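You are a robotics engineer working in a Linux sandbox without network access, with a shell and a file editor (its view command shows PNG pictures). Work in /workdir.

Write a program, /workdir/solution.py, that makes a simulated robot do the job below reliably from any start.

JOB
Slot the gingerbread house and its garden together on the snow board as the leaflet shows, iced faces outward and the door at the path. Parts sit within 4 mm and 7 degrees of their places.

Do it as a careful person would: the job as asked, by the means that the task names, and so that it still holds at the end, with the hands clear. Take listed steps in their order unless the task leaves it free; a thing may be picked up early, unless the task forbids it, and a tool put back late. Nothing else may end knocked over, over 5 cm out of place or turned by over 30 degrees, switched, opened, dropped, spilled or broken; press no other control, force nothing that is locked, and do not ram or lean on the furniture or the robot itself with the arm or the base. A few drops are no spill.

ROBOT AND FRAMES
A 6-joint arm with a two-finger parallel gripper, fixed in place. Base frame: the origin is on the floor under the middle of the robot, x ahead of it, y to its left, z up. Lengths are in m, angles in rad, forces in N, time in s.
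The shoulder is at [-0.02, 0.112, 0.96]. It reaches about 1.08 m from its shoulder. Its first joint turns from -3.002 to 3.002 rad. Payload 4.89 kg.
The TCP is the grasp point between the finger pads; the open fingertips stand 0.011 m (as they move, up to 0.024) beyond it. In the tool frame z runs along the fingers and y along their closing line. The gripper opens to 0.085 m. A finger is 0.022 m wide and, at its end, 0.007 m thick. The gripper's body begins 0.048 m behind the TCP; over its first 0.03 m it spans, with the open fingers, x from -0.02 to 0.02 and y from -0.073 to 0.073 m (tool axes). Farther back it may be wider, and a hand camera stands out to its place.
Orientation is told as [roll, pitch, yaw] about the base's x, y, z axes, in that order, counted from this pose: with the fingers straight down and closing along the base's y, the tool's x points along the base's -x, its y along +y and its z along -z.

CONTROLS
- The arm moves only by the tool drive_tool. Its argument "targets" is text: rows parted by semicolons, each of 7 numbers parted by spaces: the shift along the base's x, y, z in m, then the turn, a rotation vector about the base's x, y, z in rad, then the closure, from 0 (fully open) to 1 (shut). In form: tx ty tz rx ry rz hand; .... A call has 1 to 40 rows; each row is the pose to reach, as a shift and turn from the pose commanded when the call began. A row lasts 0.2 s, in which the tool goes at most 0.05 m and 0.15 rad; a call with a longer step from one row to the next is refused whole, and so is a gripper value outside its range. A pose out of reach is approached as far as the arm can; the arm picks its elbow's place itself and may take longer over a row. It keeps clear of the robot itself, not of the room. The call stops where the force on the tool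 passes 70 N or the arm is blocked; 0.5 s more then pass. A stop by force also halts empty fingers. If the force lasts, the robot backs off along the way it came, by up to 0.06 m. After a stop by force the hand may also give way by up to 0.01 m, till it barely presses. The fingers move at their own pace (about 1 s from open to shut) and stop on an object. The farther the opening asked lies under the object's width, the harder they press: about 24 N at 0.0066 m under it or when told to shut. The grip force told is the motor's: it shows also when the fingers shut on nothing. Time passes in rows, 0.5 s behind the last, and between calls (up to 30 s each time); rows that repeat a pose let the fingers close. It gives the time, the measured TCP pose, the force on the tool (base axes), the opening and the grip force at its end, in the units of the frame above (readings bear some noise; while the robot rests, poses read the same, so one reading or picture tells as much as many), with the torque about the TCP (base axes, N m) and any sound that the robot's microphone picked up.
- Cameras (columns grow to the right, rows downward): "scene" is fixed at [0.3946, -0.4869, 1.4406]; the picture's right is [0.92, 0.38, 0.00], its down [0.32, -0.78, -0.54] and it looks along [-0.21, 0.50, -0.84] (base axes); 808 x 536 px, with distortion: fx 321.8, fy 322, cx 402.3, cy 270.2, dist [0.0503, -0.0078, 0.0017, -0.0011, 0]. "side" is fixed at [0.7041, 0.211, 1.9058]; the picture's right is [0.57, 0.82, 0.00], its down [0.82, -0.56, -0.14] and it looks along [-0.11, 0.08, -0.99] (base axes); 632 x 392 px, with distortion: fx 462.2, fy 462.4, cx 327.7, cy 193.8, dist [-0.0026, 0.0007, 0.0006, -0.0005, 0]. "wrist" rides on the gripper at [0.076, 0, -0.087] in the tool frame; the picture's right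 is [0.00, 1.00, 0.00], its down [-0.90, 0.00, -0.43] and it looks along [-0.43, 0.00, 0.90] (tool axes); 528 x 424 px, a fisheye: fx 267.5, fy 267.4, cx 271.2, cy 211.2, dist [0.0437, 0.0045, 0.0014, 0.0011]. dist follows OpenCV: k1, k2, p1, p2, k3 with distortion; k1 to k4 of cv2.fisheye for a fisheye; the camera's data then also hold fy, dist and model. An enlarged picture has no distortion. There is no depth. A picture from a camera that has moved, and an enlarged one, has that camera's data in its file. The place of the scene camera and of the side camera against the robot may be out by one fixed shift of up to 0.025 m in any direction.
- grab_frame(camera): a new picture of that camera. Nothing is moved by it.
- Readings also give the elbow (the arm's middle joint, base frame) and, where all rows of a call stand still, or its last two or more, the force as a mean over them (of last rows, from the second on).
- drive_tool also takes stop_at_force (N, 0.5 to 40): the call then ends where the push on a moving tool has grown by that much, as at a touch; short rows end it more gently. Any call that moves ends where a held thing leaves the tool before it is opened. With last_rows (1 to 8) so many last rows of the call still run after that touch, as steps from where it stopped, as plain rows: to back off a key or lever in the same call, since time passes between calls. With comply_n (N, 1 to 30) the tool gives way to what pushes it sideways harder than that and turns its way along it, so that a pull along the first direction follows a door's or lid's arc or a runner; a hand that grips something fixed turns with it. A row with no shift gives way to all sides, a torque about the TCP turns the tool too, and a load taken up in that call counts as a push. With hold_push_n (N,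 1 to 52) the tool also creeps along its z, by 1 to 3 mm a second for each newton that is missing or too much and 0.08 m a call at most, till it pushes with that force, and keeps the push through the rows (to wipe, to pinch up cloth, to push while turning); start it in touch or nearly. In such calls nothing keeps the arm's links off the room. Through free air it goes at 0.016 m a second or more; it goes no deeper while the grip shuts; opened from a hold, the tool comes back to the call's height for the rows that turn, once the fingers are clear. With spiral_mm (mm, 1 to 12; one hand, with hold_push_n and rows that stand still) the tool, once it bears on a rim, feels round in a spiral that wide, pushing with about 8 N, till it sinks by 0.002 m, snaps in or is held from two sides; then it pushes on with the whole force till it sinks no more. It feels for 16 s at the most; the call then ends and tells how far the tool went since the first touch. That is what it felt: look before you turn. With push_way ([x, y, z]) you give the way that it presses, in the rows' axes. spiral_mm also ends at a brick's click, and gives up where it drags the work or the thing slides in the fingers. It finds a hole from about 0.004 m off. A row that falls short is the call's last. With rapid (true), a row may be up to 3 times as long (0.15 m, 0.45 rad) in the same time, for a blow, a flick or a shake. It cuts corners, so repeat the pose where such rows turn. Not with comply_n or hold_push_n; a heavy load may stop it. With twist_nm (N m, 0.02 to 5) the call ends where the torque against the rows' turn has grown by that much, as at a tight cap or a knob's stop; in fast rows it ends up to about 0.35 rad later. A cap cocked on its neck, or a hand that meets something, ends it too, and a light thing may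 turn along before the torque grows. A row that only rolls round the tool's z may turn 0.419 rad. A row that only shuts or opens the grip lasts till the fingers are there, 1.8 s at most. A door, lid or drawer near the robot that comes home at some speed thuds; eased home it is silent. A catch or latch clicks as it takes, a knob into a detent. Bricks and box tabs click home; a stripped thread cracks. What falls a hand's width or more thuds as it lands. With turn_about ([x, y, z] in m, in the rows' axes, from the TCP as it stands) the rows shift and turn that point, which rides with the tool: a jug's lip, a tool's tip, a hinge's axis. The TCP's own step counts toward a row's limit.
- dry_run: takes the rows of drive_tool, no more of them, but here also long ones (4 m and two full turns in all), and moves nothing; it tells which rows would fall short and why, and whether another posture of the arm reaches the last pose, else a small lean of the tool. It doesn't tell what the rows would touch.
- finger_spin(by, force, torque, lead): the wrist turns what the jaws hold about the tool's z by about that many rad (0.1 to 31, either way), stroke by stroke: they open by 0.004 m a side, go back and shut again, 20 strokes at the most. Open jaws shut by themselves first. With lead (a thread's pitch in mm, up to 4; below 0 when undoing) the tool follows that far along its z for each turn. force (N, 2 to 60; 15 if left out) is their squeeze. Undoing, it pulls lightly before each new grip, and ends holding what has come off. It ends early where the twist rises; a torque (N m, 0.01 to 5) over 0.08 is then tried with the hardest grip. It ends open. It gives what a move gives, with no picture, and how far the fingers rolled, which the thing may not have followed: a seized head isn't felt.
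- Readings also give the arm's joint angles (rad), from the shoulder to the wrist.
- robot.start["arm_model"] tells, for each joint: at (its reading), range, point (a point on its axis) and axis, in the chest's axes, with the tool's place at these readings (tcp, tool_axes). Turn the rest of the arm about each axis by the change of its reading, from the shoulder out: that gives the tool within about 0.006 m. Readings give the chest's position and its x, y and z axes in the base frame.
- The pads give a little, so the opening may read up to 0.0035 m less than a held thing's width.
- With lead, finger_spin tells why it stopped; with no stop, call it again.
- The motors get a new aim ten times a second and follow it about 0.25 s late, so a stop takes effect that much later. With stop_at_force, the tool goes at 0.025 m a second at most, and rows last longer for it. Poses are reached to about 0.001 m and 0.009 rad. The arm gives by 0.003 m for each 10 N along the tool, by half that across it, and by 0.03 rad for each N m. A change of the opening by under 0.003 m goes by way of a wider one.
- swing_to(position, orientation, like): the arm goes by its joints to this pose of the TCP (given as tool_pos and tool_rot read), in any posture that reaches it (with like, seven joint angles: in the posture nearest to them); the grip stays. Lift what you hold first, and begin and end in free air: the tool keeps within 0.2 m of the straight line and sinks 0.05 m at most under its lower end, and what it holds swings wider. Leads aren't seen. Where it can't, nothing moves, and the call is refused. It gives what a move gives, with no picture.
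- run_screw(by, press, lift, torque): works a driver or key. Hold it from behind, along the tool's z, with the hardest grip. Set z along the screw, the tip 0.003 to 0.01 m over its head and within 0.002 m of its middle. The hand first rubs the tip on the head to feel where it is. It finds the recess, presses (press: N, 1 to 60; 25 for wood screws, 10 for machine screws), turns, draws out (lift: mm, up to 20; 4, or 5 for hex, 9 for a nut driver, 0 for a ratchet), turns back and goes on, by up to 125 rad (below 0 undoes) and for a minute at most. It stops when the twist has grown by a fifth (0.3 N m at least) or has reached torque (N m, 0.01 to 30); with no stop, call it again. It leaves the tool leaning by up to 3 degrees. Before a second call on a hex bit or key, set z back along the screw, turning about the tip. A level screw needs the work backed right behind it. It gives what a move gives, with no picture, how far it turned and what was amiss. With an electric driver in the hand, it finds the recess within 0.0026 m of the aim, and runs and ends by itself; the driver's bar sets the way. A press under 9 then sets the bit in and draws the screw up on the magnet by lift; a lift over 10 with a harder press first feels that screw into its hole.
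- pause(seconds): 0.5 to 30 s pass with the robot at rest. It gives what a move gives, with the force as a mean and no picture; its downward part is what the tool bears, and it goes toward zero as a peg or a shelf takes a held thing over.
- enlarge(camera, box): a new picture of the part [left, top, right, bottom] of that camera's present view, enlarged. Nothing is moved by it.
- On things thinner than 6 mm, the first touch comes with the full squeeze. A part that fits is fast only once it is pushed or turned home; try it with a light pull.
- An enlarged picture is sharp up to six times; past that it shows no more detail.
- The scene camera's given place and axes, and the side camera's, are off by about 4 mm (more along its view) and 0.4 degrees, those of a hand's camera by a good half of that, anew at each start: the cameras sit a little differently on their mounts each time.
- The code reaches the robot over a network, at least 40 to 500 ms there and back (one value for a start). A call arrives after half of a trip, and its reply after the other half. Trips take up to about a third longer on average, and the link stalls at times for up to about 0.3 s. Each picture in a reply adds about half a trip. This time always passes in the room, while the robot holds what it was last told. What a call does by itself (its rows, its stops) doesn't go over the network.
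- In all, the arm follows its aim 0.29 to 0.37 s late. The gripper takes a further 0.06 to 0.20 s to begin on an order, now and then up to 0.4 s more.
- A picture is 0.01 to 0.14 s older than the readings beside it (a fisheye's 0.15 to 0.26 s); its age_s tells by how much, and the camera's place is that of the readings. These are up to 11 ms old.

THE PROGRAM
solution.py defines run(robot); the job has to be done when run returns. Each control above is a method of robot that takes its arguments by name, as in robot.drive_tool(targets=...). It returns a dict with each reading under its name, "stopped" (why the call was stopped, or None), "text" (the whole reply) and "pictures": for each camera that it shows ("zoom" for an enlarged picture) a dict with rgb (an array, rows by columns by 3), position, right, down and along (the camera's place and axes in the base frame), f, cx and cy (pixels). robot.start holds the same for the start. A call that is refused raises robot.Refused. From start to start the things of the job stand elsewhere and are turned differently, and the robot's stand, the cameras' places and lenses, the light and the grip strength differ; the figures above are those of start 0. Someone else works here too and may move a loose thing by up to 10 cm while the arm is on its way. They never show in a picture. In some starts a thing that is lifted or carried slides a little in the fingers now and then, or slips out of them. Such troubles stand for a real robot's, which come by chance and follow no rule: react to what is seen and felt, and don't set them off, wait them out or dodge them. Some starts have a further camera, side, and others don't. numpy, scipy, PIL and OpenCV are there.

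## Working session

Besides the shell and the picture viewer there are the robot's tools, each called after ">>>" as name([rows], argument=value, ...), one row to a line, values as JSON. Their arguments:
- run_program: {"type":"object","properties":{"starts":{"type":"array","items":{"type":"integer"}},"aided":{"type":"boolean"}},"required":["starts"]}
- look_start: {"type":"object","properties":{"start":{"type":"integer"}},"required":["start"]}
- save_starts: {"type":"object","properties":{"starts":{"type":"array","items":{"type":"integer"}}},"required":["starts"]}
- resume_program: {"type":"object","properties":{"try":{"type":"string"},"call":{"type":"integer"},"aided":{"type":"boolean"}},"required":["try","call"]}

Start 0 reads:
time_s: 0.0
tool_pos: [0.3515, 0.3742, 1.0113]
tool_rot: [0.0, 0.0, -0.002]
ft_force: [-0.1, -0.4, 0.4]
ft_torque: [0.02, 0.02, -0.01]
grip_width: 0.085
gripper_force: 0.0
joint angles: [0.623, -0.033, 0.0, 1.946, 1.911, 1.571, 0.623]
elbow: [0.0416, -0.0009, 1.3833]
chest position: [-0.0001, 0.0001, 0.96]
chest axes: [[1.0, 0.0, 0.0], [0.0, 1.0, 0.0], [0.0, 0.0, 1.0]]
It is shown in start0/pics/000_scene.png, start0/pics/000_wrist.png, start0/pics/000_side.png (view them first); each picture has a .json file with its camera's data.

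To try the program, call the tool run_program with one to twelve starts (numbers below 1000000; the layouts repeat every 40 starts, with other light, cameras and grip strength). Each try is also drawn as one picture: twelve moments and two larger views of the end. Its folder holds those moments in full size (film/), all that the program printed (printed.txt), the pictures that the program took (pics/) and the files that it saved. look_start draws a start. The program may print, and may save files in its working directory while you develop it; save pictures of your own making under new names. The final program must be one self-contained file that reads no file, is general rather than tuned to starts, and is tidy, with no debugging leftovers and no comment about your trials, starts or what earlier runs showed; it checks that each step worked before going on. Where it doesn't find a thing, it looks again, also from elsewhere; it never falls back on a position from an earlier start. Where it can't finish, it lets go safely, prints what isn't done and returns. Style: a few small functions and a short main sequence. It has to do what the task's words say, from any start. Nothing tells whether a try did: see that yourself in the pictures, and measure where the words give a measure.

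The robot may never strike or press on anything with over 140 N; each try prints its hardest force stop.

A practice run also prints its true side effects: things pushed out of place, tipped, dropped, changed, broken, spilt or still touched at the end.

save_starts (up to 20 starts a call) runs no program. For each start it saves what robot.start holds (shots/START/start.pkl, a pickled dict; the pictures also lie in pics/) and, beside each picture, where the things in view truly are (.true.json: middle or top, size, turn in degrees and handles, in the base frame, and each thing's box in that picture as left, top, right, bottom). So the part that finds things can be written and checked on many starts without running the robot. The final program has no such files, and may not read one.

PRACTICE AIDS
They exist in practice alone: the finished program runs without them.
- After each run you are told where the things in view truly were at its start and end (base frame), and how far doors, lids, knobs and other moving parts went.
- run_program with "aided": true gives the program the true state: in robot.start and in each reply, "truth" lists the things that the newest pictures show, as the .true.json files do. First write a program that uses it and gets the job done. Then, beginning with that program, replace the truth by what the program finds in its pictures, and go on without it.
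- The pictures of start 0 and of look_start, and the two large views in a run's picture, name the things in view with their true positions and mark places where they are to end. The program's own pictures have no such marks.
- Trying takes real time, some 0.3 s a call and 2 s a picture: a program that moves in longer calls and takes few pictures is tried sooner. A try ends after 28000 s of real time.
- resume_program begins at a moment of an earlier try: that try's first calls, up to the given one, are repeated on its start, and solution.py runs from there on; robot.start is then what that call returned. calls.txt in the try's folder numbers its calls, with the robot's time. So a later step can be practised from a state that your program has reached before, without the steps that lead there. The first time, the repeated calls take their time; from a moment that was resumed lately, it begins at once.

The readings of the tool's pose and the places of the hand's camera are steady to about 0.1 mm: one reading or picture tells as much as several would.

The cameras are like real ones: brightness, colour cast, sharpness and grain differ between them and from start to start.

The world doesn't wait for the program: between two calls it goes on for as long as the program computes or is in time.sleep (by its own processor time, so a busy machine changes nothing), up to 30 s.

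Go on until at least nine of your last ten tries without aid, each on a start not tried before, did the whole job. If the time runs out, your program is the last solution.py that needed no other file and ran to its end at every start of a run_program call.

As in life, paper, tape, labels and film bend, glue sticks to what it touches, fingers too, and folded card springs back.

```bash
cd /workdir; ls -laR . | head -50; for f in start0/pics/*.json; do echo $f; cat $f; echo; done; nproc; free -g; python3 -V; pip list 2>/dev/null
```

```text
.:
total 16
drwxr-xr-x  4 agent agent 4096 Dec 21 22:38 .
drwxr-xr-x 22 root  root  4096 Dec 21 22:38 ..
drwxr-xr-x  2 agent agent 4096 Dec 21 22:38 pics
drwxr-xr-x  3 agent agent 4096 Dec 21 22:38 start0

./pics:
total 8
drwxr-xr-x 2 agent agent 4096 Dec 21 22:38 .
drwxr-xr-x 4 agent agent 4096 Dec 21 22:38 ..

./start0:
total 12
drwxr-xr-x 3 agent agent 4096 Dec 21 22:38 .
drwxr-xr-x 4 agent agent 4096 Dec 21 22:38 ..
drwxr-xr-x 2 agent agent 4096 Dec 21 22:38 pics

./start0/pics:
total 1272
drwxr-xr-x 2 agent agent   4096 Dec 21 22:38 .
drwxr-xr-x 3 agent agent   4096 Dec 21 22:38 ..
-rw-r--r-- 1 agent agent    277 Jan  1  1970 000_scene.json
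-rw-r--r-- 1 agent agent 600260 Jan  1  1970 000_scene.png
-rw-r--r-- 1 agent agent    275 Jan  1  1970 000_side.json
-rw-r--r-- 1 agent agent 371555 Jan  1  1970 000_side.png
-rw-r--r-- 1 agent agent    268 Jan  1  1970 000_wrist.json
-rw-r--r-- 1 agent agent 307067 Jan  1  1970 000_wrist.png
start0/pics/000_scene.json
{"position": [0.3946, -0.4869, 1.4406], "right": [0.9241, 0.3821, 0.0], "down": [0.3213, -0.7771, -0.5412], "along": [-0.2068, 0.5001, -0.8409], "f": 321.8, "cx": 402.3, "cy": 270.2, "fy": 322.0, "dist": [0.0503, -0.0078, 0.0017, -0.0011, 0], "model": "radial", "age_s": 0.036}
start0/pics/000_side.json
{"position": [0.7041, 0.211, 1.9058], "right": [0.5673, 0.8235, 0.0], "down": [0.8159, -0.5621, -0.1355], "along": [-0.1116, 0.0769, -0.9908], "f": 462.2, "cx": 327.7, "cy": 193.8, "fy": 462.4, "dist": [-0.0026, 0.0007, 0.0006, -0.0005, 0], "model": "radial", "age_s": 0.038}
start0/pics/000_wrist.json
{"position": [0.2758, 0.3744, 1.0986], "right": [0.0, 1.0, -0.0005], "down": [0.9025, 0.0003, 0.4306], "along": [0.4306, -0.0006, -0.9025], "f": 267.5, "cx": 271.2, "cy": 211.2, "fy": 267.4, "dist": [0.0437, 0.0045, 0.0014, 0.0011], "model": "fisheye", "age_s": 0.237}
2
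               total        used        free      shared  buff/cache   available
Mem:               3           0           3           0           0           3
Swap:              0           0           0
Python 3.13.15
```

View /workdir/start0/pics/000_scene.png

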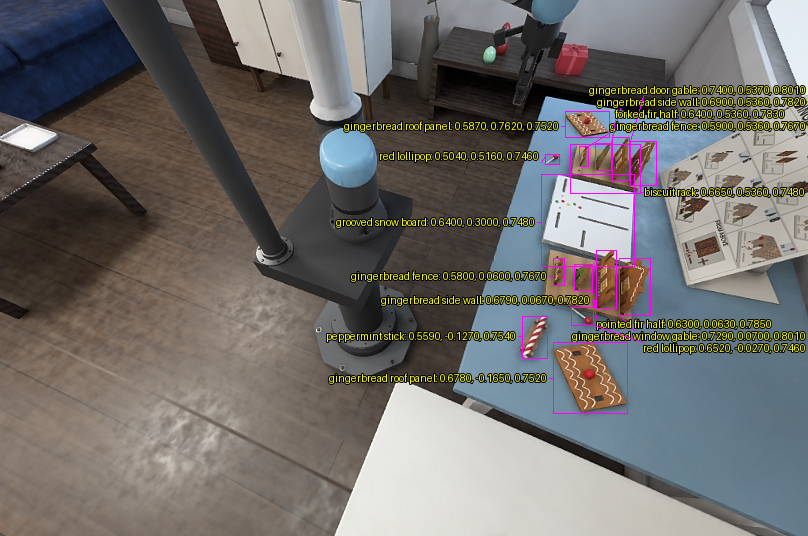

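View /workdir/start0/pics/000_wrist.png

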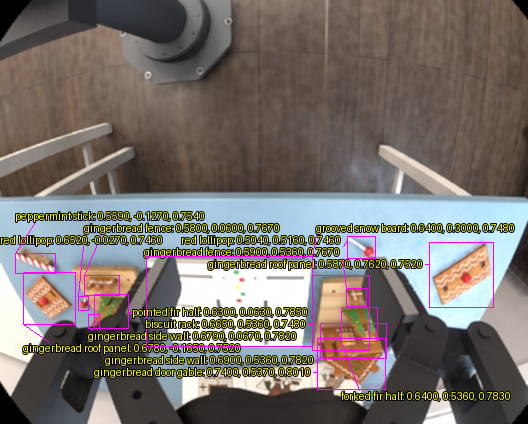

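View /workdir/start0/pics/000_side.png

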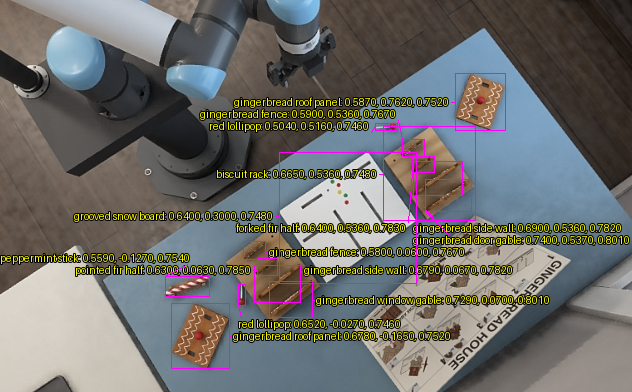

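>>> save_starts(starts=[0,1,2,3,4,5,6,7,8,9,10,11,12,13,14,15,16,17,18,19])

```text
shots/0: start.pkl, pics/000_scene.true.json, pics/000_wrist.true.json, pics/000_side.true.json
shots/1: start.pkl, pics/000_scene.true.json, pics/000_wrist.true.json, pics/000_side.true.json
shots/2: start.pkl, pics/000_scene.true.json, pics/000_wrist.true.json, pics/000_side.true.json
shots/3: start.pkl, pics/000_scene.true.json, pics/000_wrist.true.json, pics/000_side.true.json
shots/4: start.pkl, pics/000_scene.true.json, pics/000_wrist.true.json, pics/000_side.true.json
shots/5: start.pkl, pics/000_scene.true.json, pics/000_wrist.true.json, pics/000_side.true.json
shots/6: start.pkl, pics/000_scene.true.json, pics/000_wrist.true.json, pics/000_side.true.json
shots/7: start.pkl, pics/000_scene.true.json, pics/000_wrist.true.json, pics/000_side.true.json
shots/8: start.pkl, pics/000_scene.true.json, pics/000_wrist.true.json, pics/000_side.true.json
shots/9: start.pkl, pics/000_scene.true.json, pics/000_wrist.true.json, pics/000_side.true.json
shots/10: start.pkl, pics/000_scene.true.json, pics/000_wrist.true.json, pics/000_side.true.json
shots/11: start.pkl, pics/000_scene.true.json, pics/000_wrist.true.json, pics/000_side.true.json
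shots/12: start.pkl, pics/000_scene.true.json, pics/000_wrist.true.json, pics/000_side.true.json
shots/13: start.pkl, pics/000_scene.true.json, pics/000_wrist.true.json, pics/000_side.true.json
shots/14: start.pkl, pics/000_scene.true.json, pics/000_wrist.true.json, pics/000_side.true.json
shots/15: start.pkl, pics/000_scene.true.json, pics/000_wrist.true.json, pics/000_side.true.json
shots/16: start.pkl, pics/000_scene.true.json, pics/000_wrist.true.json, pics/000_side.true.json
shots/17: start.pkl, pics/000_scene.true.json, pics/000_wrist.true.json, pics/000_side.true.json
shots/18: start.pkl, pics/000_scene.true.json, pics/000_wrist.true.json, pics/000_side.true.json
shots/19: start.pkl, pics/000_scene.true.json, pics/000_wrist.true.json, pics/000_side.true.json
```

```bash
cd /workdir; ls -R shots | head -30; cat shots/0/pics/*scene*.true.json
```

```text
shots:
0
1
10
11
12
13
14
15
16
17
18
19
2
3
4
5
6
7
8
9

shots/0:
pics
start.pkl

shots/0/pics:
000_scene.json
000_scene.png
000_scene.true.json
{"time_s": 0.0, "things": [{"name": "gingerbread side wall", "centre": [0.69, 0.536, 0.782], "size": [0.128, 0.007, 0.074], "yaw": -90.0, "tilt": 0, "foot_top_z": [0.745, 0.819], "box": [612, 137, 629, 180]}, {"name": "gingerbread door gable", "centre": [0.74, 0.537, 0.801], "size": [0.124, 0.007, 0.112], "yaw": -90.0, "tilt": 0, "foot_top_z": [0.745, 0.857], "box": [630, 141, 656, 185]}, {"name": "gingerbread roof panel", "centre": [0.587, 0.762, 0.752], "size": [0.096, 0.128, 0.024], "yaw": 35.0, "tilt": 0, "foot_top_z": [0.74, 0.764], "box": [565, 111, 609, 137]}, {"name": "gingerbread fence", "centre": [0.59, 0.536, 0.767], "size": [0.06, 0.007, 0.045], "yaw": -90.0, "tilt": 0, "foot_top_z": [0.745, 0.79], "box": [579, 146, 588, 166]}, {"name": "forked fir half", "centre":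 [0.64, 0.536, 0.783], "size": [0.06, 0.007, 0.077], "yaw": -90.0, "tilt": 0, "foot_top_z": [0.745, 0.822], "box": [595, 143, 611, 170]}, {"name": "red lollipop", "centre": [0.504, 0.516, 0.746], "size": [0.018, 0.018, 0.055], "yaw": 148.0, "tilt": 81, "foot_top_z": [0.733, 0.759], "box": [545, 154, 559, 164]}, {"name": "gingerbread side wall", "centre": [0.679, 0.067, 0.782], "size": [0.128, 0.007, 0.074], "yaw": -86.0, "tilt": 0, "foot_top_z": [0.745, 0.819], "box": [596, 250, 616, 308]}, {"name": "gingerbread window gable", "centre": [0.729, 0.07, 0.801], "size": [0.124, 0.007, 0.112], "yaw": -86.0, "tilt": 0, "foot_top_z": [0.745, 0.857], "box": [619, 258, 650, 315]}, {"name": "gingerbread roof panel", "centre": [0.678, -0.165, 0.752], "size": [0.096, 0.128, 0.024], "yaw": 33.0, "tilt": 0, "foot_top_z": [0.74, 0.764], "box": [553, 342, 627, 413]}, {"name": "gingerbread fence", "centre": [0.58, 0.06, 0.767], "size": [0.06, 0.007, 0.045], "yaw": -86.0, "tilt": 0, "foot_top_z": [0.745, 0.79], "box": [553, 258, 564, 285]}, {"name": "pointed fir half", "centre": [0.63, 0.063, 0.785], "size": [0.06, 0.007, 0.08], "yaw": -86.0, "tilt": 0, "foot_top_z": [0.745, 0.825], "box": [574, 264, 592, 290]}, {"name": "red lollipop", "centre": [0.652, -0.027, 0.746], "size": [0.018, 0.018, 0.055], "yaw": -152.0, "tilt": 81, "foot_top_z": [0.731, 0.761], "box": [571, 307, 593, 325]}, {"name": "peppermint stick", "centre": [0.559, -0.127, 0.754], "size": [0.012, 0.012, 0.11], "yaw": -13.0, "tilt": 90, "foot_top_z": [0.748, 0.76], "box": [522, 316, 547, 358]}, {"name": "grooved snow board", "centre": [0.64, 0.3, 0.748], "size": [0.274, 0.215, 0.016], "yaw": -90.0, "tilt": 0, "foot_top_z": [0.74, 0.756], "box": [541, 174, 634, 266]}, {"name": "biscuit rack", "centre": [0.665, 0.536, 0.748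], "size": [0.15, 0.19, 0.016], "yaw": -90.0, "tilt": 0, "foot_top_z": [0.74, 0.756], "box": [570, 144, 640, 193]}]}
```

>>> save_starts(starts=[20,21,22,23,24,25,26,27,28,29,30,31,32,33,34,35,36,37,38,39])

```text
shots/20: start.pkl, pics/000_scene.true.json, pics/000_wrist.true.json, pics/000_side.true.json
shots/21: start.pkl, pics/000_scene.true.json, pics/000_wrist.true.json, pics/000_side.true.json
shots/22: start.pkl, pics/000_scene.true.json, pics/000_wrist.true.json, pics/000_side.true.json
shots/23: start.pkl, pics/000_scene.true.json, pics/000_wrist.true.json, pics/000_side.true.json
shots/24: start.pkl, pics/000_scene.true.json, pics/000_wrist.true.json, pics/000_side.true.json
shots/25: start.pkl, pics/000_scene.true.json, pics/000_wrist.true.json, pics/000_side.true.json
shots/26: start.pkl, pics/000_scene.true.json, pics/000_wrist.true.json, pics/000_side.true.json
shots/27: start.pkl, pics/000_scene.true.json, pics/000_wrist.true.json, pics/000_side.true.json
shots/28: start.pkl, pics/000_scene.true.json, pics/000_wrist.true.json, pics/000_side.true.json
shots/29: start.pkl, pics/000_scene.true.json, pics/000_wrist.true.json, pics/000_side.true.json
shots/30: start.pkl, pics/000_scene.true.json, pics/000_wrist.true.json, pics/000_side.true.json
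shots/31: start.pkl, pics/000_scene.true.json, pics/000_wrist.true.json, pics/000_side.true.json
shots/32: start.pkl, pics/000_scene.true.json, pics/000_wrist.true.json, pics/000_side.true.json
shots/33: start.pkl, pics/000_scene.true.json, pics/000_wrist.true.json, pics/000_side.true.json
shots/34: start.pkl, pics/000_scene.true.json, pics/000_wrist.true.json, pics/000_side.true.json
shots/35: start.pkl, pics/000_scene.true.json, pics/000_wrist.true.json, pics/000_side.true.json
shots/36: start.pkl, pics/000_scene.true.json, pics/000_wrist.true.json, pics/000_side.true.json
shots/37: start.pkl, pics/000_scene.true.json, pics/000_wrist.true.json, pics/000_side.true.json
shots/38: start.pkl, pics/000_scene.true.json, pics/000_wrist.true.json, pics/000_side.true.json
shots/39: start.pkl, pics/000_scene.true.json, pics/000_wrist.true.json, pics/000_side.true.json
```

```bash
cd /workdir; cat > show.py <<'E'
import pickle,sys,json,glob
d=pickle.load(open('shots/0/start.pkl','rb'))
for k,v in d.items():
    if k!='pictures': print(k,':',v)
for c,p in d['pictures'].items():
    print(c,{k:(v if k!='rgb' else v.shape) for k,v in p.items()})
E
python3 show.py; python3 -c "
import cv2,scipy,numpy,PIL;print(cv2.__version__,scipy.__version__,numpy.__version__,PIL.__version__)"; ls shots/0/pics; python3 -c "import matplotlib" ; which gcc g++
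```

```text
stopped : None
text : time_s: 0.0
tool_pos: [0.3515, 0.3742, 1.0113]
tool_rot: [0.0, 0.0, -0.002]
ft_force: [-0.1, -0.4, 0.4]
ft_torque: [0.02, 0.02, -0.01]
grip_width: 0.085
gripper_force: 0.0
joint angles: [0.623, -0.033, 0.0, 1.946, 1.911, 1.571, 0.623]
elbow: [0.0416, -0.0009, 1.3833]
chest position: [-0.0001, 0.0001, 0.96]
chest axes: [[1.0, 0.0, 0.0], [0.0, 1.0, 0.0], [0.0, 0.0, 1.0]]
time_s : 0.0
tool_pos : [0.3515, 0.3742, 1.0113]
tool_rot : [0.0, 0.0, -0.002]
ft_force : [-0.1, -0.4, 0.4]
ft_torque : [0.02, 0.02, -0.01]
grip_width : 0.085
gripper_force : 0.0
joint angles : [0.623, -0.033, 0.0, 1.946, 1.911, 1.571, 0.623]
elbow : [0.0416, -0.0009, 1.3833]
chest position : [-0.0001, 0.0001, 0.96]
chest axes : [[1.0, 0.0, 0.0], [0.0, 1.0, 0.0], [0.0, 0.0, 1.0]]
arm_model : {'at': [0.62273, -0.03334, 0.0, 1.94569, 1.91183, 1.57097, 0.62378], 'range': [[-2.96706, 2.96706], [-1.65806, 1.95477], [0.0, 0.0], [0.03491, 2.86234], [-1.15192, 4.76475], [-2.96706, 2.96706], [-3.05433, 3.05433]], 'point': [[0.06, 0.0, 0.0], [-0.0205, 0.1121, 0.0], [-0.0205, 0.1121, 0.0], [0.0444, -0.0026, 0.4248], [0.3444, 0.2128, 0.2935], [0.2704, 0.316, 0.2935], [0.3516, 0.3743, 0.1934]], 'axis': [[0.0, 0.0, 1.0], [-0.5832, 0.8123, 0.0], [0.0, 0.0, 0.0], [-0.5832, 0.8123, 0.0], [0.5832, -0.8123, 0.0], [-0.8123, -0.5832, 0.0004], [-0.0003, -0.0003, -1.0]], 'slides': [False, False, False, False, False, False, False], 'tcp': [0.3515, 0.3742, 0.0514], 'tool_axes': [[-1.0, 0.0011, 0.0003], [0.0011, 1.0, -0.0003], [-0.0003, -0.0003, -1.0]]}
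scene {'position': array([ 0.3946, -0.4869,  1.4406]), 'right': array([0.9241, 0.3821, 0.    ]), 'down': array([ 0.3213, -0.7771, -0.5412]), 'along': array([-0.2068,  0.5001, -0.8409]), 'f': 321.8, 'cx': 402.3, 'cy': 270.2, 'fy': 322.0, 'dist': array([ 0.0503, -0.0078,  0.0017, -0.0011,  0.    ]), 'model': 'radial', 'age_s': 0.036, 'rgb': (536, 808, 3)}
wrist {'position': array([0.2758, 0.3744, 1.0986]), 'right': array([ 0.e+00,  1.e+00, -5.e-04]), 'down': array([9.025e-01, 3.000e-04, 4.306e-01]), 'along': array([ 4.306e-01, -6.000e-04, -9.025e-01]), 'f': 267.5, 'cx': 271.2, 'cy': 211.2, 'fy': 267.4, 'dist': array([0.0437, 0.0045, 0.0014, 0.0011]), 'model': 'fisheye', 'age_s': 0.237, 'rgb': (424, 528, 3)}
side {'position': array([0.7041, 0.211 , 1.9058]), 'right': array([0.5673, 0.8235, 0.    ]), 'down': array([ 0.8159, -0.5621, -0.1355]), 'along': array([-0.1116,  0.0769, -0.9908]), 'f': 462.2, 'cx': 327.7, 'cy': 193.8, 'fy': 462.4, 'dist': array([-0.0026,  0.0007,  0.0006, -0.0005,  0.    ]), 'model': 'radial', 'age_s': 0.038, 'rgb': (392, 632, 3)}
4.12.0 1.16.1 2.3.5 12.3.0
000_scene.json
000_scene.png
000_scene.true.json
000_side.json
000_side.png
000_side.true.json
000_wrist.json
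000_wrist.png
000_wrist.true.jsonTraceback (most recent call last):
  File "<string>", line 1, in <module>
    import matplotlib
ModuleNotFoundError: No module named 'matplotlib'
which: no gcc in (/usr/local/sbin:/usr/local/bin:/usr/sbin:/usr/bin:/sbin:/bin)
which: no g++ in (/usr/local/sbin:/usr/local/bin:/usr/sbin:/usr/bin:/sbin:/bin)
```

```bash
cd /workdir; cat > tab.py <<'E'
import pickle,sys,json,glob
import numpy as np
def truth(s):
    out=[]
    for f in sorted(glob.glob(f'shots/{s}/pics/*.true.json')):
        for t in json.load(open(f))['things']:
            if not any(o['name']==t['name'] and o['centre']==t['centre'] for o in out): out.append(t)
    return out
if __name__=='__main__':
  for s in range(40):
    d=pickle.load(open(f'shots/{s}/start.pkl','rb'))
    T=truth(s)
    b=[t for t in T if 'board' in t['name']][0]
    print(s,'tool',d['tool_pos'],d['tool_rot'],'chest',d['chest position'],list(d['pictures']),'board',b['centre'],b['size'],b['yaw'],len(T))
  for s in range(4):
    print(s)
    for t in sorted(truth(s),key=lambda t:t['name']): print('   ',{k:v for k,v in t.items() if k!='box'})
E
python3 tab.py
cat > solution.py <<'E'
import pickle
def run(robot):
    print(robot.start.get('truth'))
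    out=[]
    out.append(robot.enlarge(camera='scene', box=[650,100,808,310]))
    out.append(robot.enlarge(camera='side', box=[350,210,590,392]))
    out.append(robot.enlarge(camera='side', box=[270,140,430,290]))
    out.append(robot.enlarge(camera='scene', box=[520,110,680,330]))
    out.append(robot.enlarge(camera='wrist', box=[170,240,330,400]))
    for o in out:
        print(o['text'])
        print({c:{k:(v if k!='rgb' else v.shape) for k,v in p.items()} for c,p in o['pictures'].items()})
E
```

```text
0 tool [0.3515, 0.3742, 1.0113] [0.0, 0.0, -0.002] chest [-0.0001, 0.0001, 0.96] ['scene', 'wrist', 'side'] board [0.64, 0.3, 0.748] [0.274, 0.215, 0.016] -90.0 15Traceback (most recent call last):
  File "/workdir/tab.py", line 13, in <module>
    b=[t for t in T if 'board' in t['name']][0]
      ~~~~~~~~~~~~~~~~~~~~~~~~~~~~~~~~~~~~~~^^^
IndexError: list index out of range
```

>>> run_program(starts=[0], aided=true)

```text
start 0: the program ran to its end; ended at 2 s after 5 calls; force stops 0; side effects: none; picture: runs/003_start0/film.png
truly, at the start (base frame, m): gingerbread side wall middle [0.69, 0.536, 0.782], turned -90.0 degrees; gingerbread door gable middle [0.74, 0.537, 0.801], turned -90.0 degrees; gingerbread roof panel middle [0.587, 0.762, 0.752], turned 35.0 degrees; gingerbread fence middle [0.59, 0.536, 0.767], turned -90.0 degrees; forked fir half middle [0.64, 0.536, 0.783], turned -90.0 degrees; red lollipop middle [0.504, 0.516, 0.746], turned 148.0 degrees; gingerbread side wall middle [0.679, 0.067, 0.782], turned -86.0 degrees; gingerbread window gable middle [0.729, 0.07, 0.801], turned -86.0 degrees; gingerbread roof panel middle [0.678, -0.165, 0.752], turned 33.0 degrees; gingerbread fence middle [0.58, 0.06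, 0.767], turned -86.0 degrees; pointed fir half middle [0.63, 0.063, 0.785], turned -86.0 degrees; red lollipop middle [0.652, -0.027, 0.746], turned -152.0 degrees; peppermint stick middle [0.559, -0.127, 0.754], turned -13.0 degrees; grooved snow board middle [0.64, 0.3, 0.748], turned -90.0 degrees; biscuit rack middle [0.665, 0.536, 0.748], turned -90.0 degrees
truly, at the end (base frame, m): gingerbread side wall middle [0.69, 0.536, 0.782], turned -90.0 degrees; gingerbread door gable middle [0.74, 0.537, 0.801], turned -90.0 degrees; gingerbread roof panel middle [0.587, 0.762, 0.752], turned 35.0 degrees; gingerbread fence middle [0.59, 0.536, 0.767], turned -90.0 degrees; forked fir half middle [0.64, 0.536, 0.783], turned -90.0 degrees; red lollipop middle [0.504, 0.516, 0.746], turned 148.0 degrees; gingerbread side wall middle [0.679, 0.067, 0.782], turned -86.0 degrees; gingerbread window gable middle [0.729, 0.07, 0.801], turned -86.0 degrees; gingerbread roof panel middle [0.678, -0.165, 0.752], turned 33.0 degrees; gingerbread fence middle [0.58, 0.06, 0.767], turned -86.0 degrees; pointed fir half middle [0.63, 0.063, 0.785], turned -86.0 degrees; red lollipop middle [0.652, -0.027, 0.746], turned -152.0 degrees; peppermint stick middle [0.559, -0.127, 0.754], turned -13.0 degrees; grooved snow board middle [0.64, 0.3, 0.748], turned -90.0 degrees; biscuit rack middle [0.665, 0.536, 0.748], turned -90.0 degrees
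yaw': 33.0, 'tilt': 0, 'foot_top_z': [0.74, 0.764]}, {'name': 'gingerbread fence', 'centre': [0.58, 0.06, 0.767], 'size': [0.06, 0.007, 0.045], 'yaw': -86.0, 'tilt': 0, 'foot_top_z': [0.745, 0.79]}, {'name': 'pointed fir half', 'centre': [0.63, 0.063, 0.785], 'size': [0.06, 0.007, 0.08], 'yaw': -86.0, 'tilt': 0, 'foot_top_z': [0.745, 0.825]}, {'name': 'red lollipop', 'centre': [0.652, -0.027, 0.746], 'size': [0.018, 0.018, 0.055], 'yaw': -152.0, 'tilt': 81, 'foot_top_z': [0.731, 0.761]}, {'name': 'peppermint stick', 'centre': [0.559, -0.127, 0.754], 'size': [0.012, 0.012, 0.11], 'yaw': -13.0, 'tilt': 90, 'foot_top_z': [0.748, 0.76]}, {'name': 'grooved snow board', 'centre': [0.64, 0.3, 0.748], 'size': [0.274, 0.215, 0.016], 'yaw': -90.0, 'tilt': 0, 'foot_top_z': [0.74, 0.756]}, {'name': 'biscuit rack', 'centre': [0.665, 0.536, 0.748], 'size': [0.15, 0.19, 0.016], 'yaw': -90.0, 'tilt': 0, 'foot_top_z': [0.74, 0.756]}]
2.64 times; it has an f, cx and cy of its own
{'zoom': {'position': array([ 0.3946, -0.4869,  1.4406]), 'right': array([0.9241, 0.3821, 0.    ]), 'down': array([ 0.3213, -0.7771, -0.5412]), 'along': array([-0.2068,  0.5001, -0.8409]), 'f': 851.0, 'cx': -241.1, 'cy': 436.8, 'age_s': 0.04, 'rgb': (539, 808, 3)}}
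2.14 times; it has an f, cx and cy of its own
{'zoom': {'position': array([0.7041, 0.211 , 1.9058]), 'right': array([0.5673, 0.8235, 0.    ]), 'down': array([ 0.8159, -0.5621, -0.1355]), 'along': array([-0.1116,  0.0769, -0.9908]), 'f': 988.6, 'cx': 11.1, 'cy': -34.6, 'age_s': 0.033, 'rgb': (389, 632, 3)}}
2.60 times; it has an f, cx and cy of its own
{'zoom': {'position': array([0.7041, 0.211 , 1.9058]), 'right': array([0.5673, 0.8235, 0.    ]), 'down': array([ 0.8159, -0.5621, -0.1355]), 'along': array([-0.1116,  0.0769, -0.9908]), 'f': 1200.2, 'cx': 257.9, 'cy': 139.6, 'age_s': 0.035, 'rgb': (389, 632, 3)}}
2.48 times; it has an f, cx and cy of its own
{'zoom': {'position': array([ 0.3946, -0.4869,  1.4406]), 'right': array([0.9241, 0.3821, 0.    ]), 'down': array([ 0.3213, -0.7771, -0.5412]), 'along': array([-0.2068,  0.5001, -0.8409]), 'f': 798.2, 'cx': -74.8, 'cy': 391.7, 'age_s': 0.013, 'rgb': (539, 808, 3)}}
2.59 times; it has an f, cx and cy of its own
{'zoom': {'position': array([0.2758, 0.3744, 1.0986]), 'right': array([-1.e-04,  1.e+00, -5.e-04]), 'down': array([9.025e-01, 3.000e-04, 4.306e-01]), 'along': array([ 4.306e-01, -6.000e-04, -9.025e-01]), 'f': 693.1, 'cx': 334.7, 'cy': -75.2, 'age_s': 0.226, 'rgb': (528, 528, 3)}}
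```

```bash
cd /workdir; ls -R runs; cat shots/1/pics/*scene.true.json; echo; cat shots/1/pics/*wrist.true.json
```

```text
runs:
003_start0

runs/003_start0:
calls.txt
film
film.png
pics
printed.txt
solution.py

runs/003_start0/film:
00_0s.png
01_0s.png
02_0s.png
03_0s.png
04_0s.png
05_0s.png
06_2s.png
07_2s.png
08_2s.png
09_2s.png
10_2s.png
11_2s.png

runs/003_start0/pics:
000_scene.json
000_scene.png
000_side.json
000_side.png
000_wrist.json
000_wrist.png
001_zoom.json
001_zoom.png
002_zoom.json
002_zoom.png
003_zoom.json
003_zoom.png
004_zoom.json
004_zoom.png
005_zoom.json
005_zoom.png
{"time_s": 0.0, "things": [{"name": "gingerbread side wall", "centre": [0.763, 0.533, 0.782], "size": [0.128, 0.007, 0.074], "yaw": -94.0, "tilt": 0, "foot_top_z": [0.745, 0.819], "box": [442, 201, 450, 230]}, {"name": "gingerbread door gable", "centre": [0.813, 0.53, 0.801], "size": [0.124, 0.007, 0.112], "yaw": -94.0, "tilt": 0, "foot_top_z": [0.745, 0.857], "box": [453, 199, 462, 229]}, {"name": "gingerbread roof panel", "centre": [0.706, 0.734, 0.752], "size": [0.096, 0.128, 0.024], "yaw": -20.0, "tilt": 0, "foot_top_z": [0.74, 0.764], "box": [410, 196, 435, 211]}, {"name": "gingerbread fence", "centre": [0.664, 0.54, 0.767], "size": [0.06, 0.007, 0.045], "yaw": -94.0, "tilt": 0, "foot_top_z": [0.745, 0.79], "box": [420, 213, 424, 227]}, {"name": "forked fir half", "centre": [0.714, 0.537, 0.783], "size": [0.06, 0.007, 0.077], "yaw": -94.0, "tilt": 0, "foot_top_z": [0.745, 0.822], "box": [431, 207, 435, 226]}, {"name": "red lollipop", "centre": [0.626, 0.578, 0.746], "size": [0.018, 0.018, 0.055], "yaw": 33.0, "tilt": 81, "foot_top_z": [0.732, 0.76], "box": [406, 217, 416, 225]}, {"name": "gingerbread side wall", "centre": [0.655, 0.063, 0.782], "size": [0.128, 0.007, 0.074], "yaw":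 -86.0, "tilt": 0, "foot_top_z": [0.745, 0.819], "box": [441, 273, 458, 318]}, {"name": "gingerbread window gable", "centre": [0.705, 0.067, 0.801], "size": [0.124, 0.007, 0.112], "yaw": -86.0, "tilt": 0, "foot_top_z": [0.745, 0.857], "box": [456, 271, 474, 314]}, {"name": "gingerbread roof panel", "centre": [0.788, -0.132, 0.752], "size": [0.096, 0.128, 0.024], "yaw": -77.0, "tilt": 0, "foot_top_z": [0.74, 0.764], "box": [485, 331, 548, 375]}, {"name": "gingerbread fence", "centre": [0.555, 0.056, 0.767], "size": [0.06, 0.007, 0.045], "yaw": -86.0, "tilt": 0, "foot_top_z": [0.745, 0.79], "box": [413, 293, 420, 314]}, {"name": "pointed fir half", "centre": [0.605, 0.06, 0.785], "size": [0.06, 0.007, 0.08], "yaw": -86.0, "tilt": 0, "foot_top_z": [0.745, 0.825], "box": [428, 287, 436, 312]}, {"name": "red lollipop", "centre": [0.672, -0.079, 0.746], "size": [0.018, 0.018, 0.055], "yaw": -156.0, "tilt": 81, "foot_top_z": [0.733, 0.759], "box": [459, 331, 473, 348]}, {"name": "peppermint stick", "centre": [0.531, -0.099, 0.754], "size": [0.012, 0.012, 0.11], "yaw": -12.0, "tilt": 90, "foot_top_z": [0.748, 0.76], "box": [414, 332, 420, 369]}]}
{"time_s": 0.0, "things": [{"name": "gingerbread side wall", "centre": [0.763, 0.533, 0.782], "size": [0.128, 0.007, 0.074], "yaw": -94.0, "tilt": 0, "foot_top_z": [0.745, 0.819], "box": [271, 299, 338, 328]}, {"name": "gingerbread door gable", "centre": [0.813, 0.53, 0.801], "size": [0.124, 0.007, 0.112], "yaw": -94.0, "tilt": 0, "foot_top_z": [0.745, 0.857], "box": [270, 315, 329, 357]}, {"name": "gingerbread roof panel", "centre": [0.706, 0.734, 0.752], "size": [0.096, 0.128, 0.024], "yaw": -20.0, "tilt": 0, "foot_top_z": [0.74, 0.764], "box": [373, 247, 427, 297]}, {"name": "gingerbread fence", "centre": [0.664, 0.54, 0.767], "size":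 [0.06, 0.007, 0.045], "yaw": -94.0, "tilt": 0, "foot_top_z": [0.745, 0.79], "box": [292, 262, 326, 278]}, {"name": "forked fir half", "centre": [0.714, 0.537, 0.783], "size": [0.06, 0.007, 0.077], "yaw": -94.0, "tilt": 0, "foot_top_z": [0.745, 0.822], "box": [289, 283, 320, 310]}, {"name": "red lollipop", "centre": [0.626, 0.578, 0.746], "size": [0.018, 0.018, 0.055], "yaw": 33.0, "tilt": 81, "foot_top_z": [0.732, 0.76], "box": [315, 238, 342, 252]}, {"name": "gingerbread side wall", "centre": [0.655, 0.063, 0.782], "size": [0.128, 0.007, 0.074], "yaw": -86.0, "tilt": 0, "foot_top_z": [0.745, 0.819], "box": [48, 249, 112, 279]}, {"name": "gingerbread window gable", "centre": [0.705, 0.067, 0.801], "size": [0.124, 0.007, 0.112], "yaw": -86.0, "tilt": 0, "foot_top_z": [0.745, 0.857], "box": [60, 266, 121, 312]}, {"name": "gingerbread roof panel", "centre": [0.788, -0.132, 0.752], "size": [0.096, 0.128, 0.024], "yaw": -77.0, "tilt": 0, "foot_top_z": [0.74, 0.764], "box": [28, 264, 75, 311]}, {"name": "gingerbread fence", "centre": [0.555, 0.056, 0.767], "size": [0.06, 0.007, 0.045], "yaw": -86.0, "tilt": 0, "foot_top_z": [0.745, 0.79], "box": [52, 211, 82, 224]}, {"name": "pointed fir half", "centre": [0.605, 0.06, 0.785], "size": [0.06, 0.007, 0.08], "yaw": -86.0, "tilt": 0, "foot_top_z": [0.745, 0.825], "box": [58, 231, 90, 256]}, {"name": "red lollipop", "centre": [0.672, -0.079, 0.746], "size": [0.018, 0.018, 0.055], "yaw": -156.0, "tilt": 81, "foot_top_z": [0.733, 0.759], "box": [43, 249, 54, 259]}, {"name": "peppermint stick", "centre": [0.531, -0.099, 0.754], "size": [0.012, 0.012, 0.11], "yaw": -12.0, "tilt": 90, "foot_top_z": [0.748, 0.76], "box": [4, 196, 39, 211]}]}
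```

View /workdir/runs/003_start0/film.png

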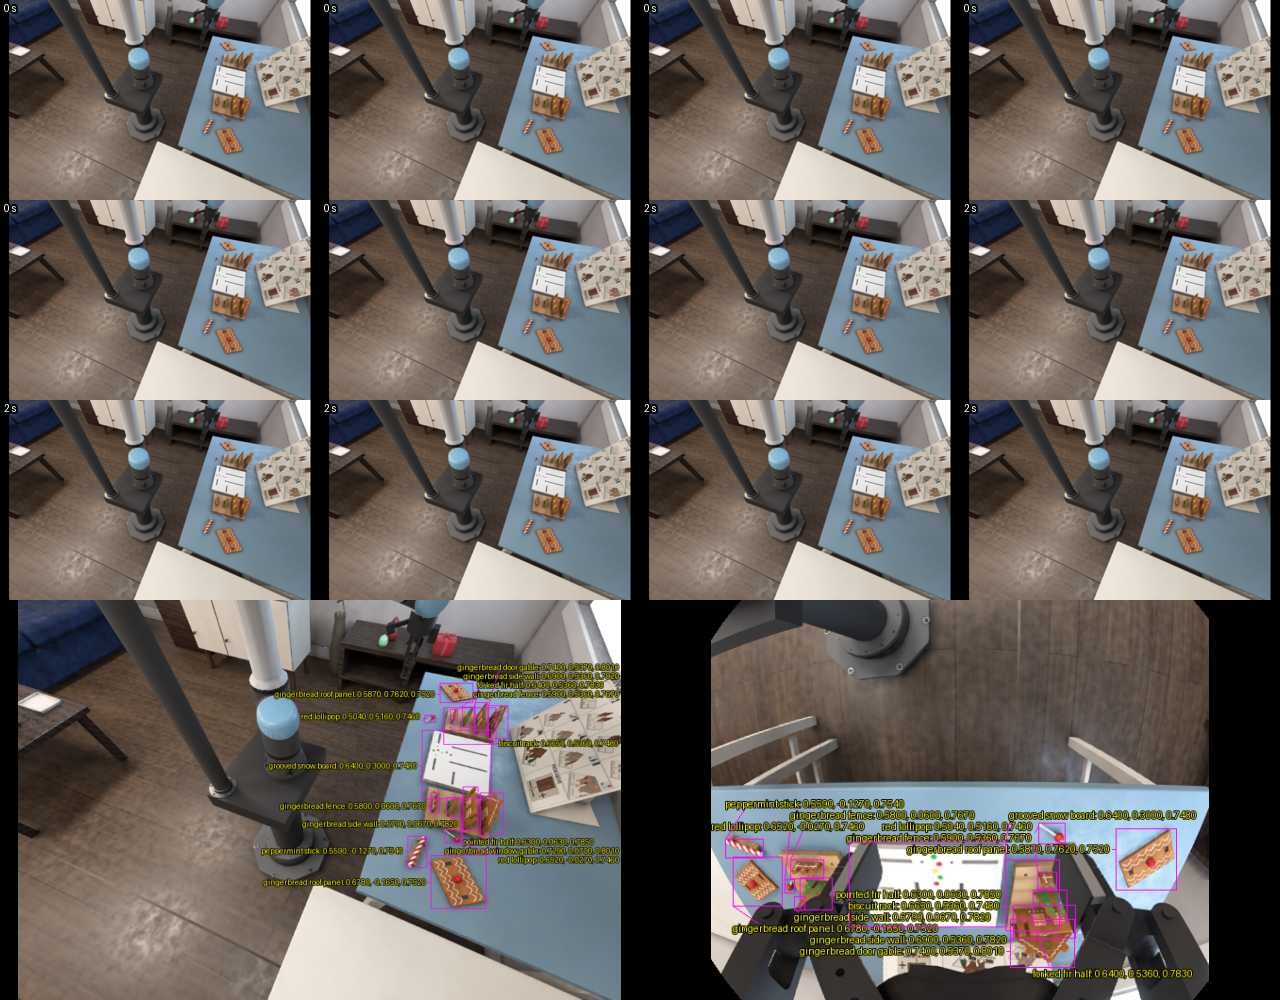

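View /workdir/runs/003_start0/pics/001_zoom.png

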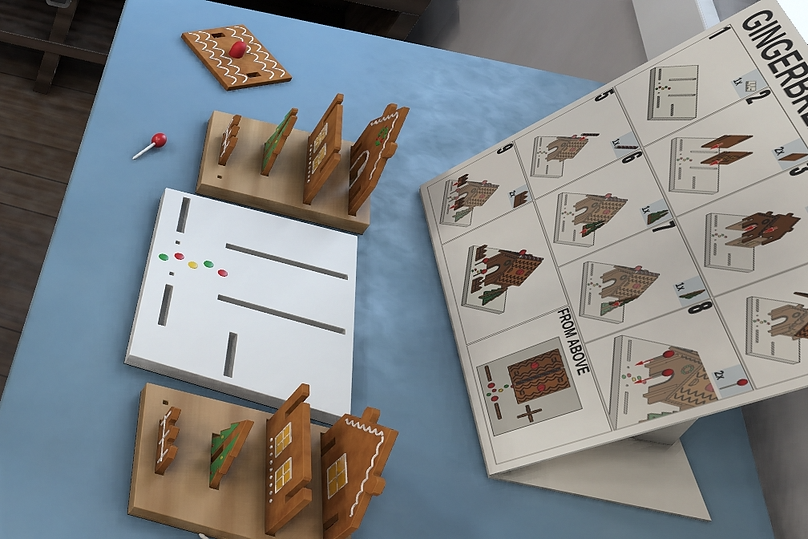

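View /workdir/runs/003_start0/pics/003_zoom.png

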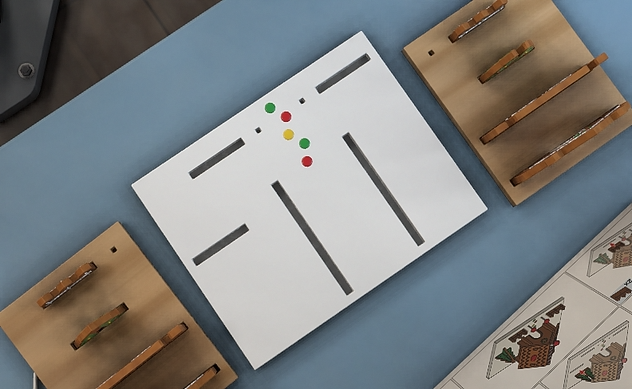

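View /workdir/runs/003_start0/pics/004_zoom.png

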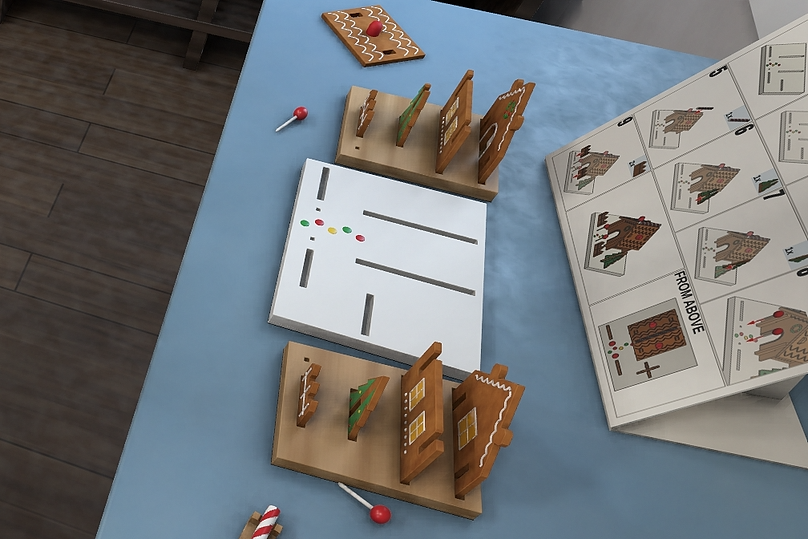

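```bash
cd /workdir; cat > tab.py <<'E'
import pickle,sys,json,glob
import numpy as np
def truth(s):
    out=[]
    for f in sorted(glob.glob(f'shots/{s}/pics/*.true.json')):
        for t in json.load(open(f))['things']:
            if not any(o['name']==t['name'] and o['centre']==t['centre'] for o in out): out.append(t)
    return out
if __name__=='__main__':
  for s in range(40):
    d=pickle.load(open(f'shots/{s}/start.pkl','rb'))
    T=truth(s)
    b=[(t['centre'],t['size'],t['yaw']) for t in T if 'board' in t['name']]
    print(s,'tool',d['tool_pos'],d['tool_rot'],'chest',d['chest position'][2],len(d['pictures']),b,len(T))
E
python3 tab.py
```

```text
0 tool [0.3515, 0.3742, 1.0113] [0.0, 0.0, -0.002] chest 0.96 3 [([0.64, 0.3, 0.748], [0.274, 0.215, 0.016], -90.0)] 15
1 tool [0.433, 0.4661, 1.0809] [0.0, 0.0, 0.0] chest 0.96 3 [] 13
2 tool [0.5089, -0.2559, 1.0208] [0.0, 0.0, 0.0] chest 0.9599 3 [] 15
3 tool [0.5665, 0.3097, 1.0251] [0.0, -0.002, 0.0] chest 0.96 3 [([0.74, 0.15, 0.748], [0.274, 0.215, 0.016], -90.0)] 15
4 tool [0.5553, -0.076, 1.072] [0.0, 0.0, 0.0] chest 0.96 3 [] 15
5 tool [0.3899, 0.4951, 1.0577] [0.0, 0.0, 0.0] chest 0.9601 3 [] 14
6 tool [0.5289, 0.0025, 0.9847] [0.0, 0.0, 0.0] chest 0.96 3 [([0.69, 0.2, 0.748], [0.274, 0.215, 0.016], -90.0)] 16
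7 tool [0.5706, -0.1915, 1.0365] [0.0, 0.0, 0.0] chest 0.9599 3 [([0.59, 0.15, 0.748], [0.274, 0.215, 0.016], -90.0)] 16
8 tool [0.4523, 0.304, 1.0556] [0.0, 0.001, 0.0] chest 0.96 3 [([0.59, 0.35, 0.748], [0.274, 0.215, 0.016], -90.0)] 16
9 tool [0.5031, -0.0282, 0.9813] [0.0, 0.0, 0.0] chest 0.9601 3 [([0.59, 0.25, 0.748], [0.274, 0.215, 0.016], -90.0)] 16
10 tool [0.4953, -0.0767, 1.0545] [-0.002, 0.0, 0.002] chest 0.96 3 [] 15
11 tool [0.4903, -0.0947, 0.9953] [0.0, 0.0, 0.0] chest 0.9599 3 [([0.64, 0.2, 0.748], [0.274, 0.215, 0.016], -90.0)] 16
12 tool [0.4398, -0.145, 1.079] [0.0, 0.0, 0.0] chest 0.96 3 [] 14
13 tool [0.4425, -0.0513, 1.0291] [-0.002, 0.0, 0.002] chest 0.9599 3 [] 15
14 tool [0.2408, 0.397, 0.9939] [0.0, 0.0, 0.0] chest 0.96 3 [([0.59, 0.3, 0.748], [0.274, 0.215, 0.016], -90.0)] 15
15 tool [0.6046, -0.0298, 1.0443] [0.0, 0.0, 0.0] chest 0.9599 3 [([0.74, 0.25, 0.748], [0.274, 0.215, 0.016], -90.0)] 16
16 tool [0.5568, -0.1343, 1.0133] [0.0, 0.0, 0.0] chest 0.9599 3 [] 15
17 tool [0.3514, 0.3362, 1.0765] [0.0, 0.0, 0.0] chest 0.9599 3 [] 13
18 tool [0.3903, 0.3664, 1.0155] [0.0, 0.0, 0.0] chest 0.96 3 [] 14
19 tool [0.577, 0.1984, 0.992] [0.0, 0.0, 0.0] chest 0.9599 3 [([0.64, 0.2, 0.748], [0.274, 0.215, 0.016], -90.0)] 16
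20 tool [0.444, 0.2353, 1.027] [0.0, 0.0, 0.0] chest 0.96 3 [([0.79, 0.2, 0.748], [0.274, 0.215, 0.016], -90.0)] 14
21 tool [0.5604, 0.0018, 1.048] [0.0, 0.0, 0.0] chest 0.96 3 [([0.69, 0.3, 0.748], [0.274, 0.215, 0.016], -90.0)] 16
22 tool [0.5115, -0.0425, 0.9878] [0.0, 0.0, 0.002] chest 0.96 3 [] 15
23 tool [0.3742, 0.2512, 1.007] [0.0, 0.0, 0.0] chest 0.96 3 [([0.69, 0.15, 0.748], [0.274, 0.215, 0.016], -90.0)] 15
24 tool [0.4602, -0.0814, 1.0569] [0.0, 0.0, 0.0] chest 0.9601 3 [] 15
25 tool [0.4154, -0.1541, 1.0685] [0.0, 0.0, 0.0] chest 0.96 3 [] 14
26 tool [0.6148, 0.0972, 1.0321] [0.0, 0.0, 0.0] chest 0.96 3 [([0.59, 0.25, 0.748], [0.274, 0.215, 0.016], -90.0)] 16
27 tool [0.3524, 0.4541, 1.0046] [0.0, 0.0, 0.002] chest 0.96 3 [] 14
28 tool [0.5467, 0.1241, 0.9913] [0.0, 0.0, 0.0] chest 0.96 3 [([0.69, 0.3, 0.748], [0.274, 0.215, 0.016], -90.0)] 16
29 tool [0.445, -0.2828, 1.058] [0.0, 0.0, 0.0] chest 0.9597 3 [] 14
30 tool [0.5566, 0.0619, 1.0729] [-0.002, 0.0, 0.0] chest 0.96 3 [([0.74, 0.15, 0.748], [0.274, 0.215, 0.016], -90.0)] 15
31 tool [0.5125, -0.2473, 0.9899] [0.0, 0.0, 0.0] chest 0.9599 3 [] 15
32 tool [0.5195, 0.2358, 1.0423] [0.0, 0.0, 0.0] chest 0.96 3 [([0.69, 0.25, 0.748], [0.274, 0.215, 0.016], -90.0)] 15
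33 tool [0.3996, 0.3514, 1.0668] [0.0, 0.0, 0.0] chest 0.96 3 [] 14
34 tool [0.4416, 0.3857, 1.0674] [0.0, 0.0, 0.0] chest 0.9601 3 [] 13
35 tool [0.4048, 0.4138, 1.0523] [0.0, 0.0, 0.0] chest 0.96 3 [] 14
36 tool [0.414, 0.3831, 1.0461] [0.0, 0.0, 0.0] chest 0.96 3 [([0.59, 0.15, 0.748], [0.274, 0.215, 0.016], -90.0)] 15
37 tool [0.3806, 0.4832, 0.9846] [0.0, 0.0, 0.0] chest 0.9599 3 [] 14
38 tool [0.3335, 0.3757, 1.005] [0.0, 0.0, -0.002] chest 0.96 3 [([0.64, 0.35, 0.748], [0.274, 0.215, 0.016], -90.0)] 14
39 tool [0.5947, 0.0038, 1.0561] [0.0, 0.0, 0.0] chest 0.9602 3 [([0.64, 0.25, 0.748], [0.274, 0.215, 0.016], -90.0)] 16
```

```bash
cd /workdir; cat > mont.py <<'E'
import sys,pickle,cv2,numpy as np
cam=sys.argv[1]; ss=[int(x) for x in sys.argv[2].split(',')]
ims=[]
for s in ss:
    d=pickle.load(open(f'shots/{s}/start.pkl','rb'))
    im=d['pictures'][cam]['rgb'][:,:,::-1].copy()
    im=cv2.resize(im,(480,int(480*im.shape[0]/im.shape[1])),interpolation=cv2.INTER_AREA)
    c=np.zeros((390 if cam=='wrist' else 340,480,3),np.uint8); h=min(c.shape[0],im.shape[0]); c[:h]=im[:h]
    cv2.putText(c,str(s),(5,20),0,0.7,(0,255,255),2); ims.append(c)
while len(ims)%4: ims.append(ims[0]*0)
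cv2.imwrite('tmp_m.png',np.vstack([np.hstack(ims[i:i+4]) for i in range(0,len(ims),4)]))
E
python3 mont.py scene 1,2,3,4,5,6,7,8,9,10,11,12,13,14,15,16
python3 - <<'E'
import pickle
for s in range(0,40,3):
    d=pickle.load(open(f'/workdir/shots/{s}/start.pkl','rb'))
    print(s,[(c,p['rgb'].shape[:2],p['f'],p['model'],p['position'].round(2).tolist()) for c,p in d['pictures'].items()])
E
```

```text
0 [('scene', (536, 808), 321.8, 'radial', [0.39, -0.49, 1.44]), ('wrist', (424, 528), 267.5, 'fisheye', [0.28, 0.37, 1.1]), ('side', (392, 632), 462.2, 'radial', [0.7, 0.21, 1.91])]
3 [('scene', (536, 808), 383.3, 'radial', [0.4, -0.63, 1.44]), ('wrist', (424, 528), 267.5, 'fisheye', [0.49, 0.31, 1.11]), ('side', (392, 632), 536.1, 'radial', [0.3, 0.28, 2.21])]
6 [('scene', (536, 808), 336.7, 'radial', [0.41, 0.64, 1.44]), ('wrist', (424, 528), 267.5, 'fisheye', [0.45, 0.0, 1.07]), ('side', (392, 632), 536.1, 'radial', [0.33, 0.37, 2.18])]
9 [('scene', (536, 808), 364.6, 'radial', [0.07, 0.65, 1.29]), ('wrist', (424, 528), 267.5, 'fisheye', [0.43, -0.03, 1.07]), ('side', (392, 632), 432.0, 'radial', [0.27, 0.5, 1.85])]
12 [('scene', (536, 808), 288.2, 'radial', [0.4, 0.63, 1.44]), ('wrist', (424, 528), 267.5, 'fisheye', [0.36, -0.14, 1.17]), ('side', (392, 632), 508.9, 'radial', [0.43, 0.22, 1.84])]
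15 [('scene', (536, 808), 373.5, 'radial', [0.23, 0.49, 1.44]), ('wrist', (424, 528), 267.5, 'fisheye', [0.53, -0.03, 1.13]), ('side', (392, 632), 536.1, 'radial', [0.49, 0.29, 1.91])]
18 [('scene', (536, 808), 342.3, 'radial', [0.23, -0.63, 1.45]), ('wrist', (424, 528), 267.5, 'fisheye', [0.31, 0.37, 1.1]), ('side', (392, 632), 480.2, 'radial', [0.4, 0.41, 1.85])]
21 [('scene', (536, 808), 309.9, 'radial', [0.41, 0.49, 1.44]), ('wrist', (424, 528), 267.5, 'fisheye', [0.48, 0.0, 1.14]), ('side', (392, 632), 508.3, 'radial', [0.31, 0.34, 1.84])]
24 [('scene', (536, 808), 400.6, 'radial', [0.07, -0.49, 1.29]), ('wrist', (424, 528), 267.5, 'fisheye', [0.38, -0.08, 1.14]), ('side', (392, 632), 316.3, 'radial', [0.82, 0.45, 1.92])]
27 [('scene', (536, 808), 271.3, 'radial', [0.4, -0.63, 1.45]), ('wrist', (424, 528), 267.5, 'fisheye', [0.28, 0.45, 1.09]), ('side', (392, 632), 536.1, 'radial', [0.31, 0.12, 1.92])]
30 [('scene', (536, 808), 263.2, 'radial', [0.42, 0.65, 1.28]), ('wrist', (424, 528), 267.5, 'fisheye', [0.48, 0.06, 1.16]), ('side', (392, 632), 536.1, 'radial', [0.33, 0.12, 2.21])]
33 [('scene', (536, 808), 314.6, 'radial', [0.42, -0.49, 1.29]), ('wrist', (424, 528), 267.5, 'fisheye', [0.32, 0.35, 1.15]), ('side', (392, 632), 536.1, 'radial', [0.48, 0.11, 1.9])]
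36 [('scene', (536, 808), 302.5, 'radial', [0.41, -0.63, 1.29]), ('wrist', (424, 528), 267.5, 'fisheye', [0.34, 0.38, 1.13]), ('side', (392, 632), 498.6, 'radial', [0.78, 0.13, 1.91])]
39 [('scene', (536, 808), 303.9, 'radial', [0.07, 0.5, 1.45]), ('wrist', (424, 528), 267.5, 'fisheye', [0.52, 0.0, 1.14]), ('side', (392, 632), 536.1, 'radial', [0.31, 0.45, 1.91])]
```

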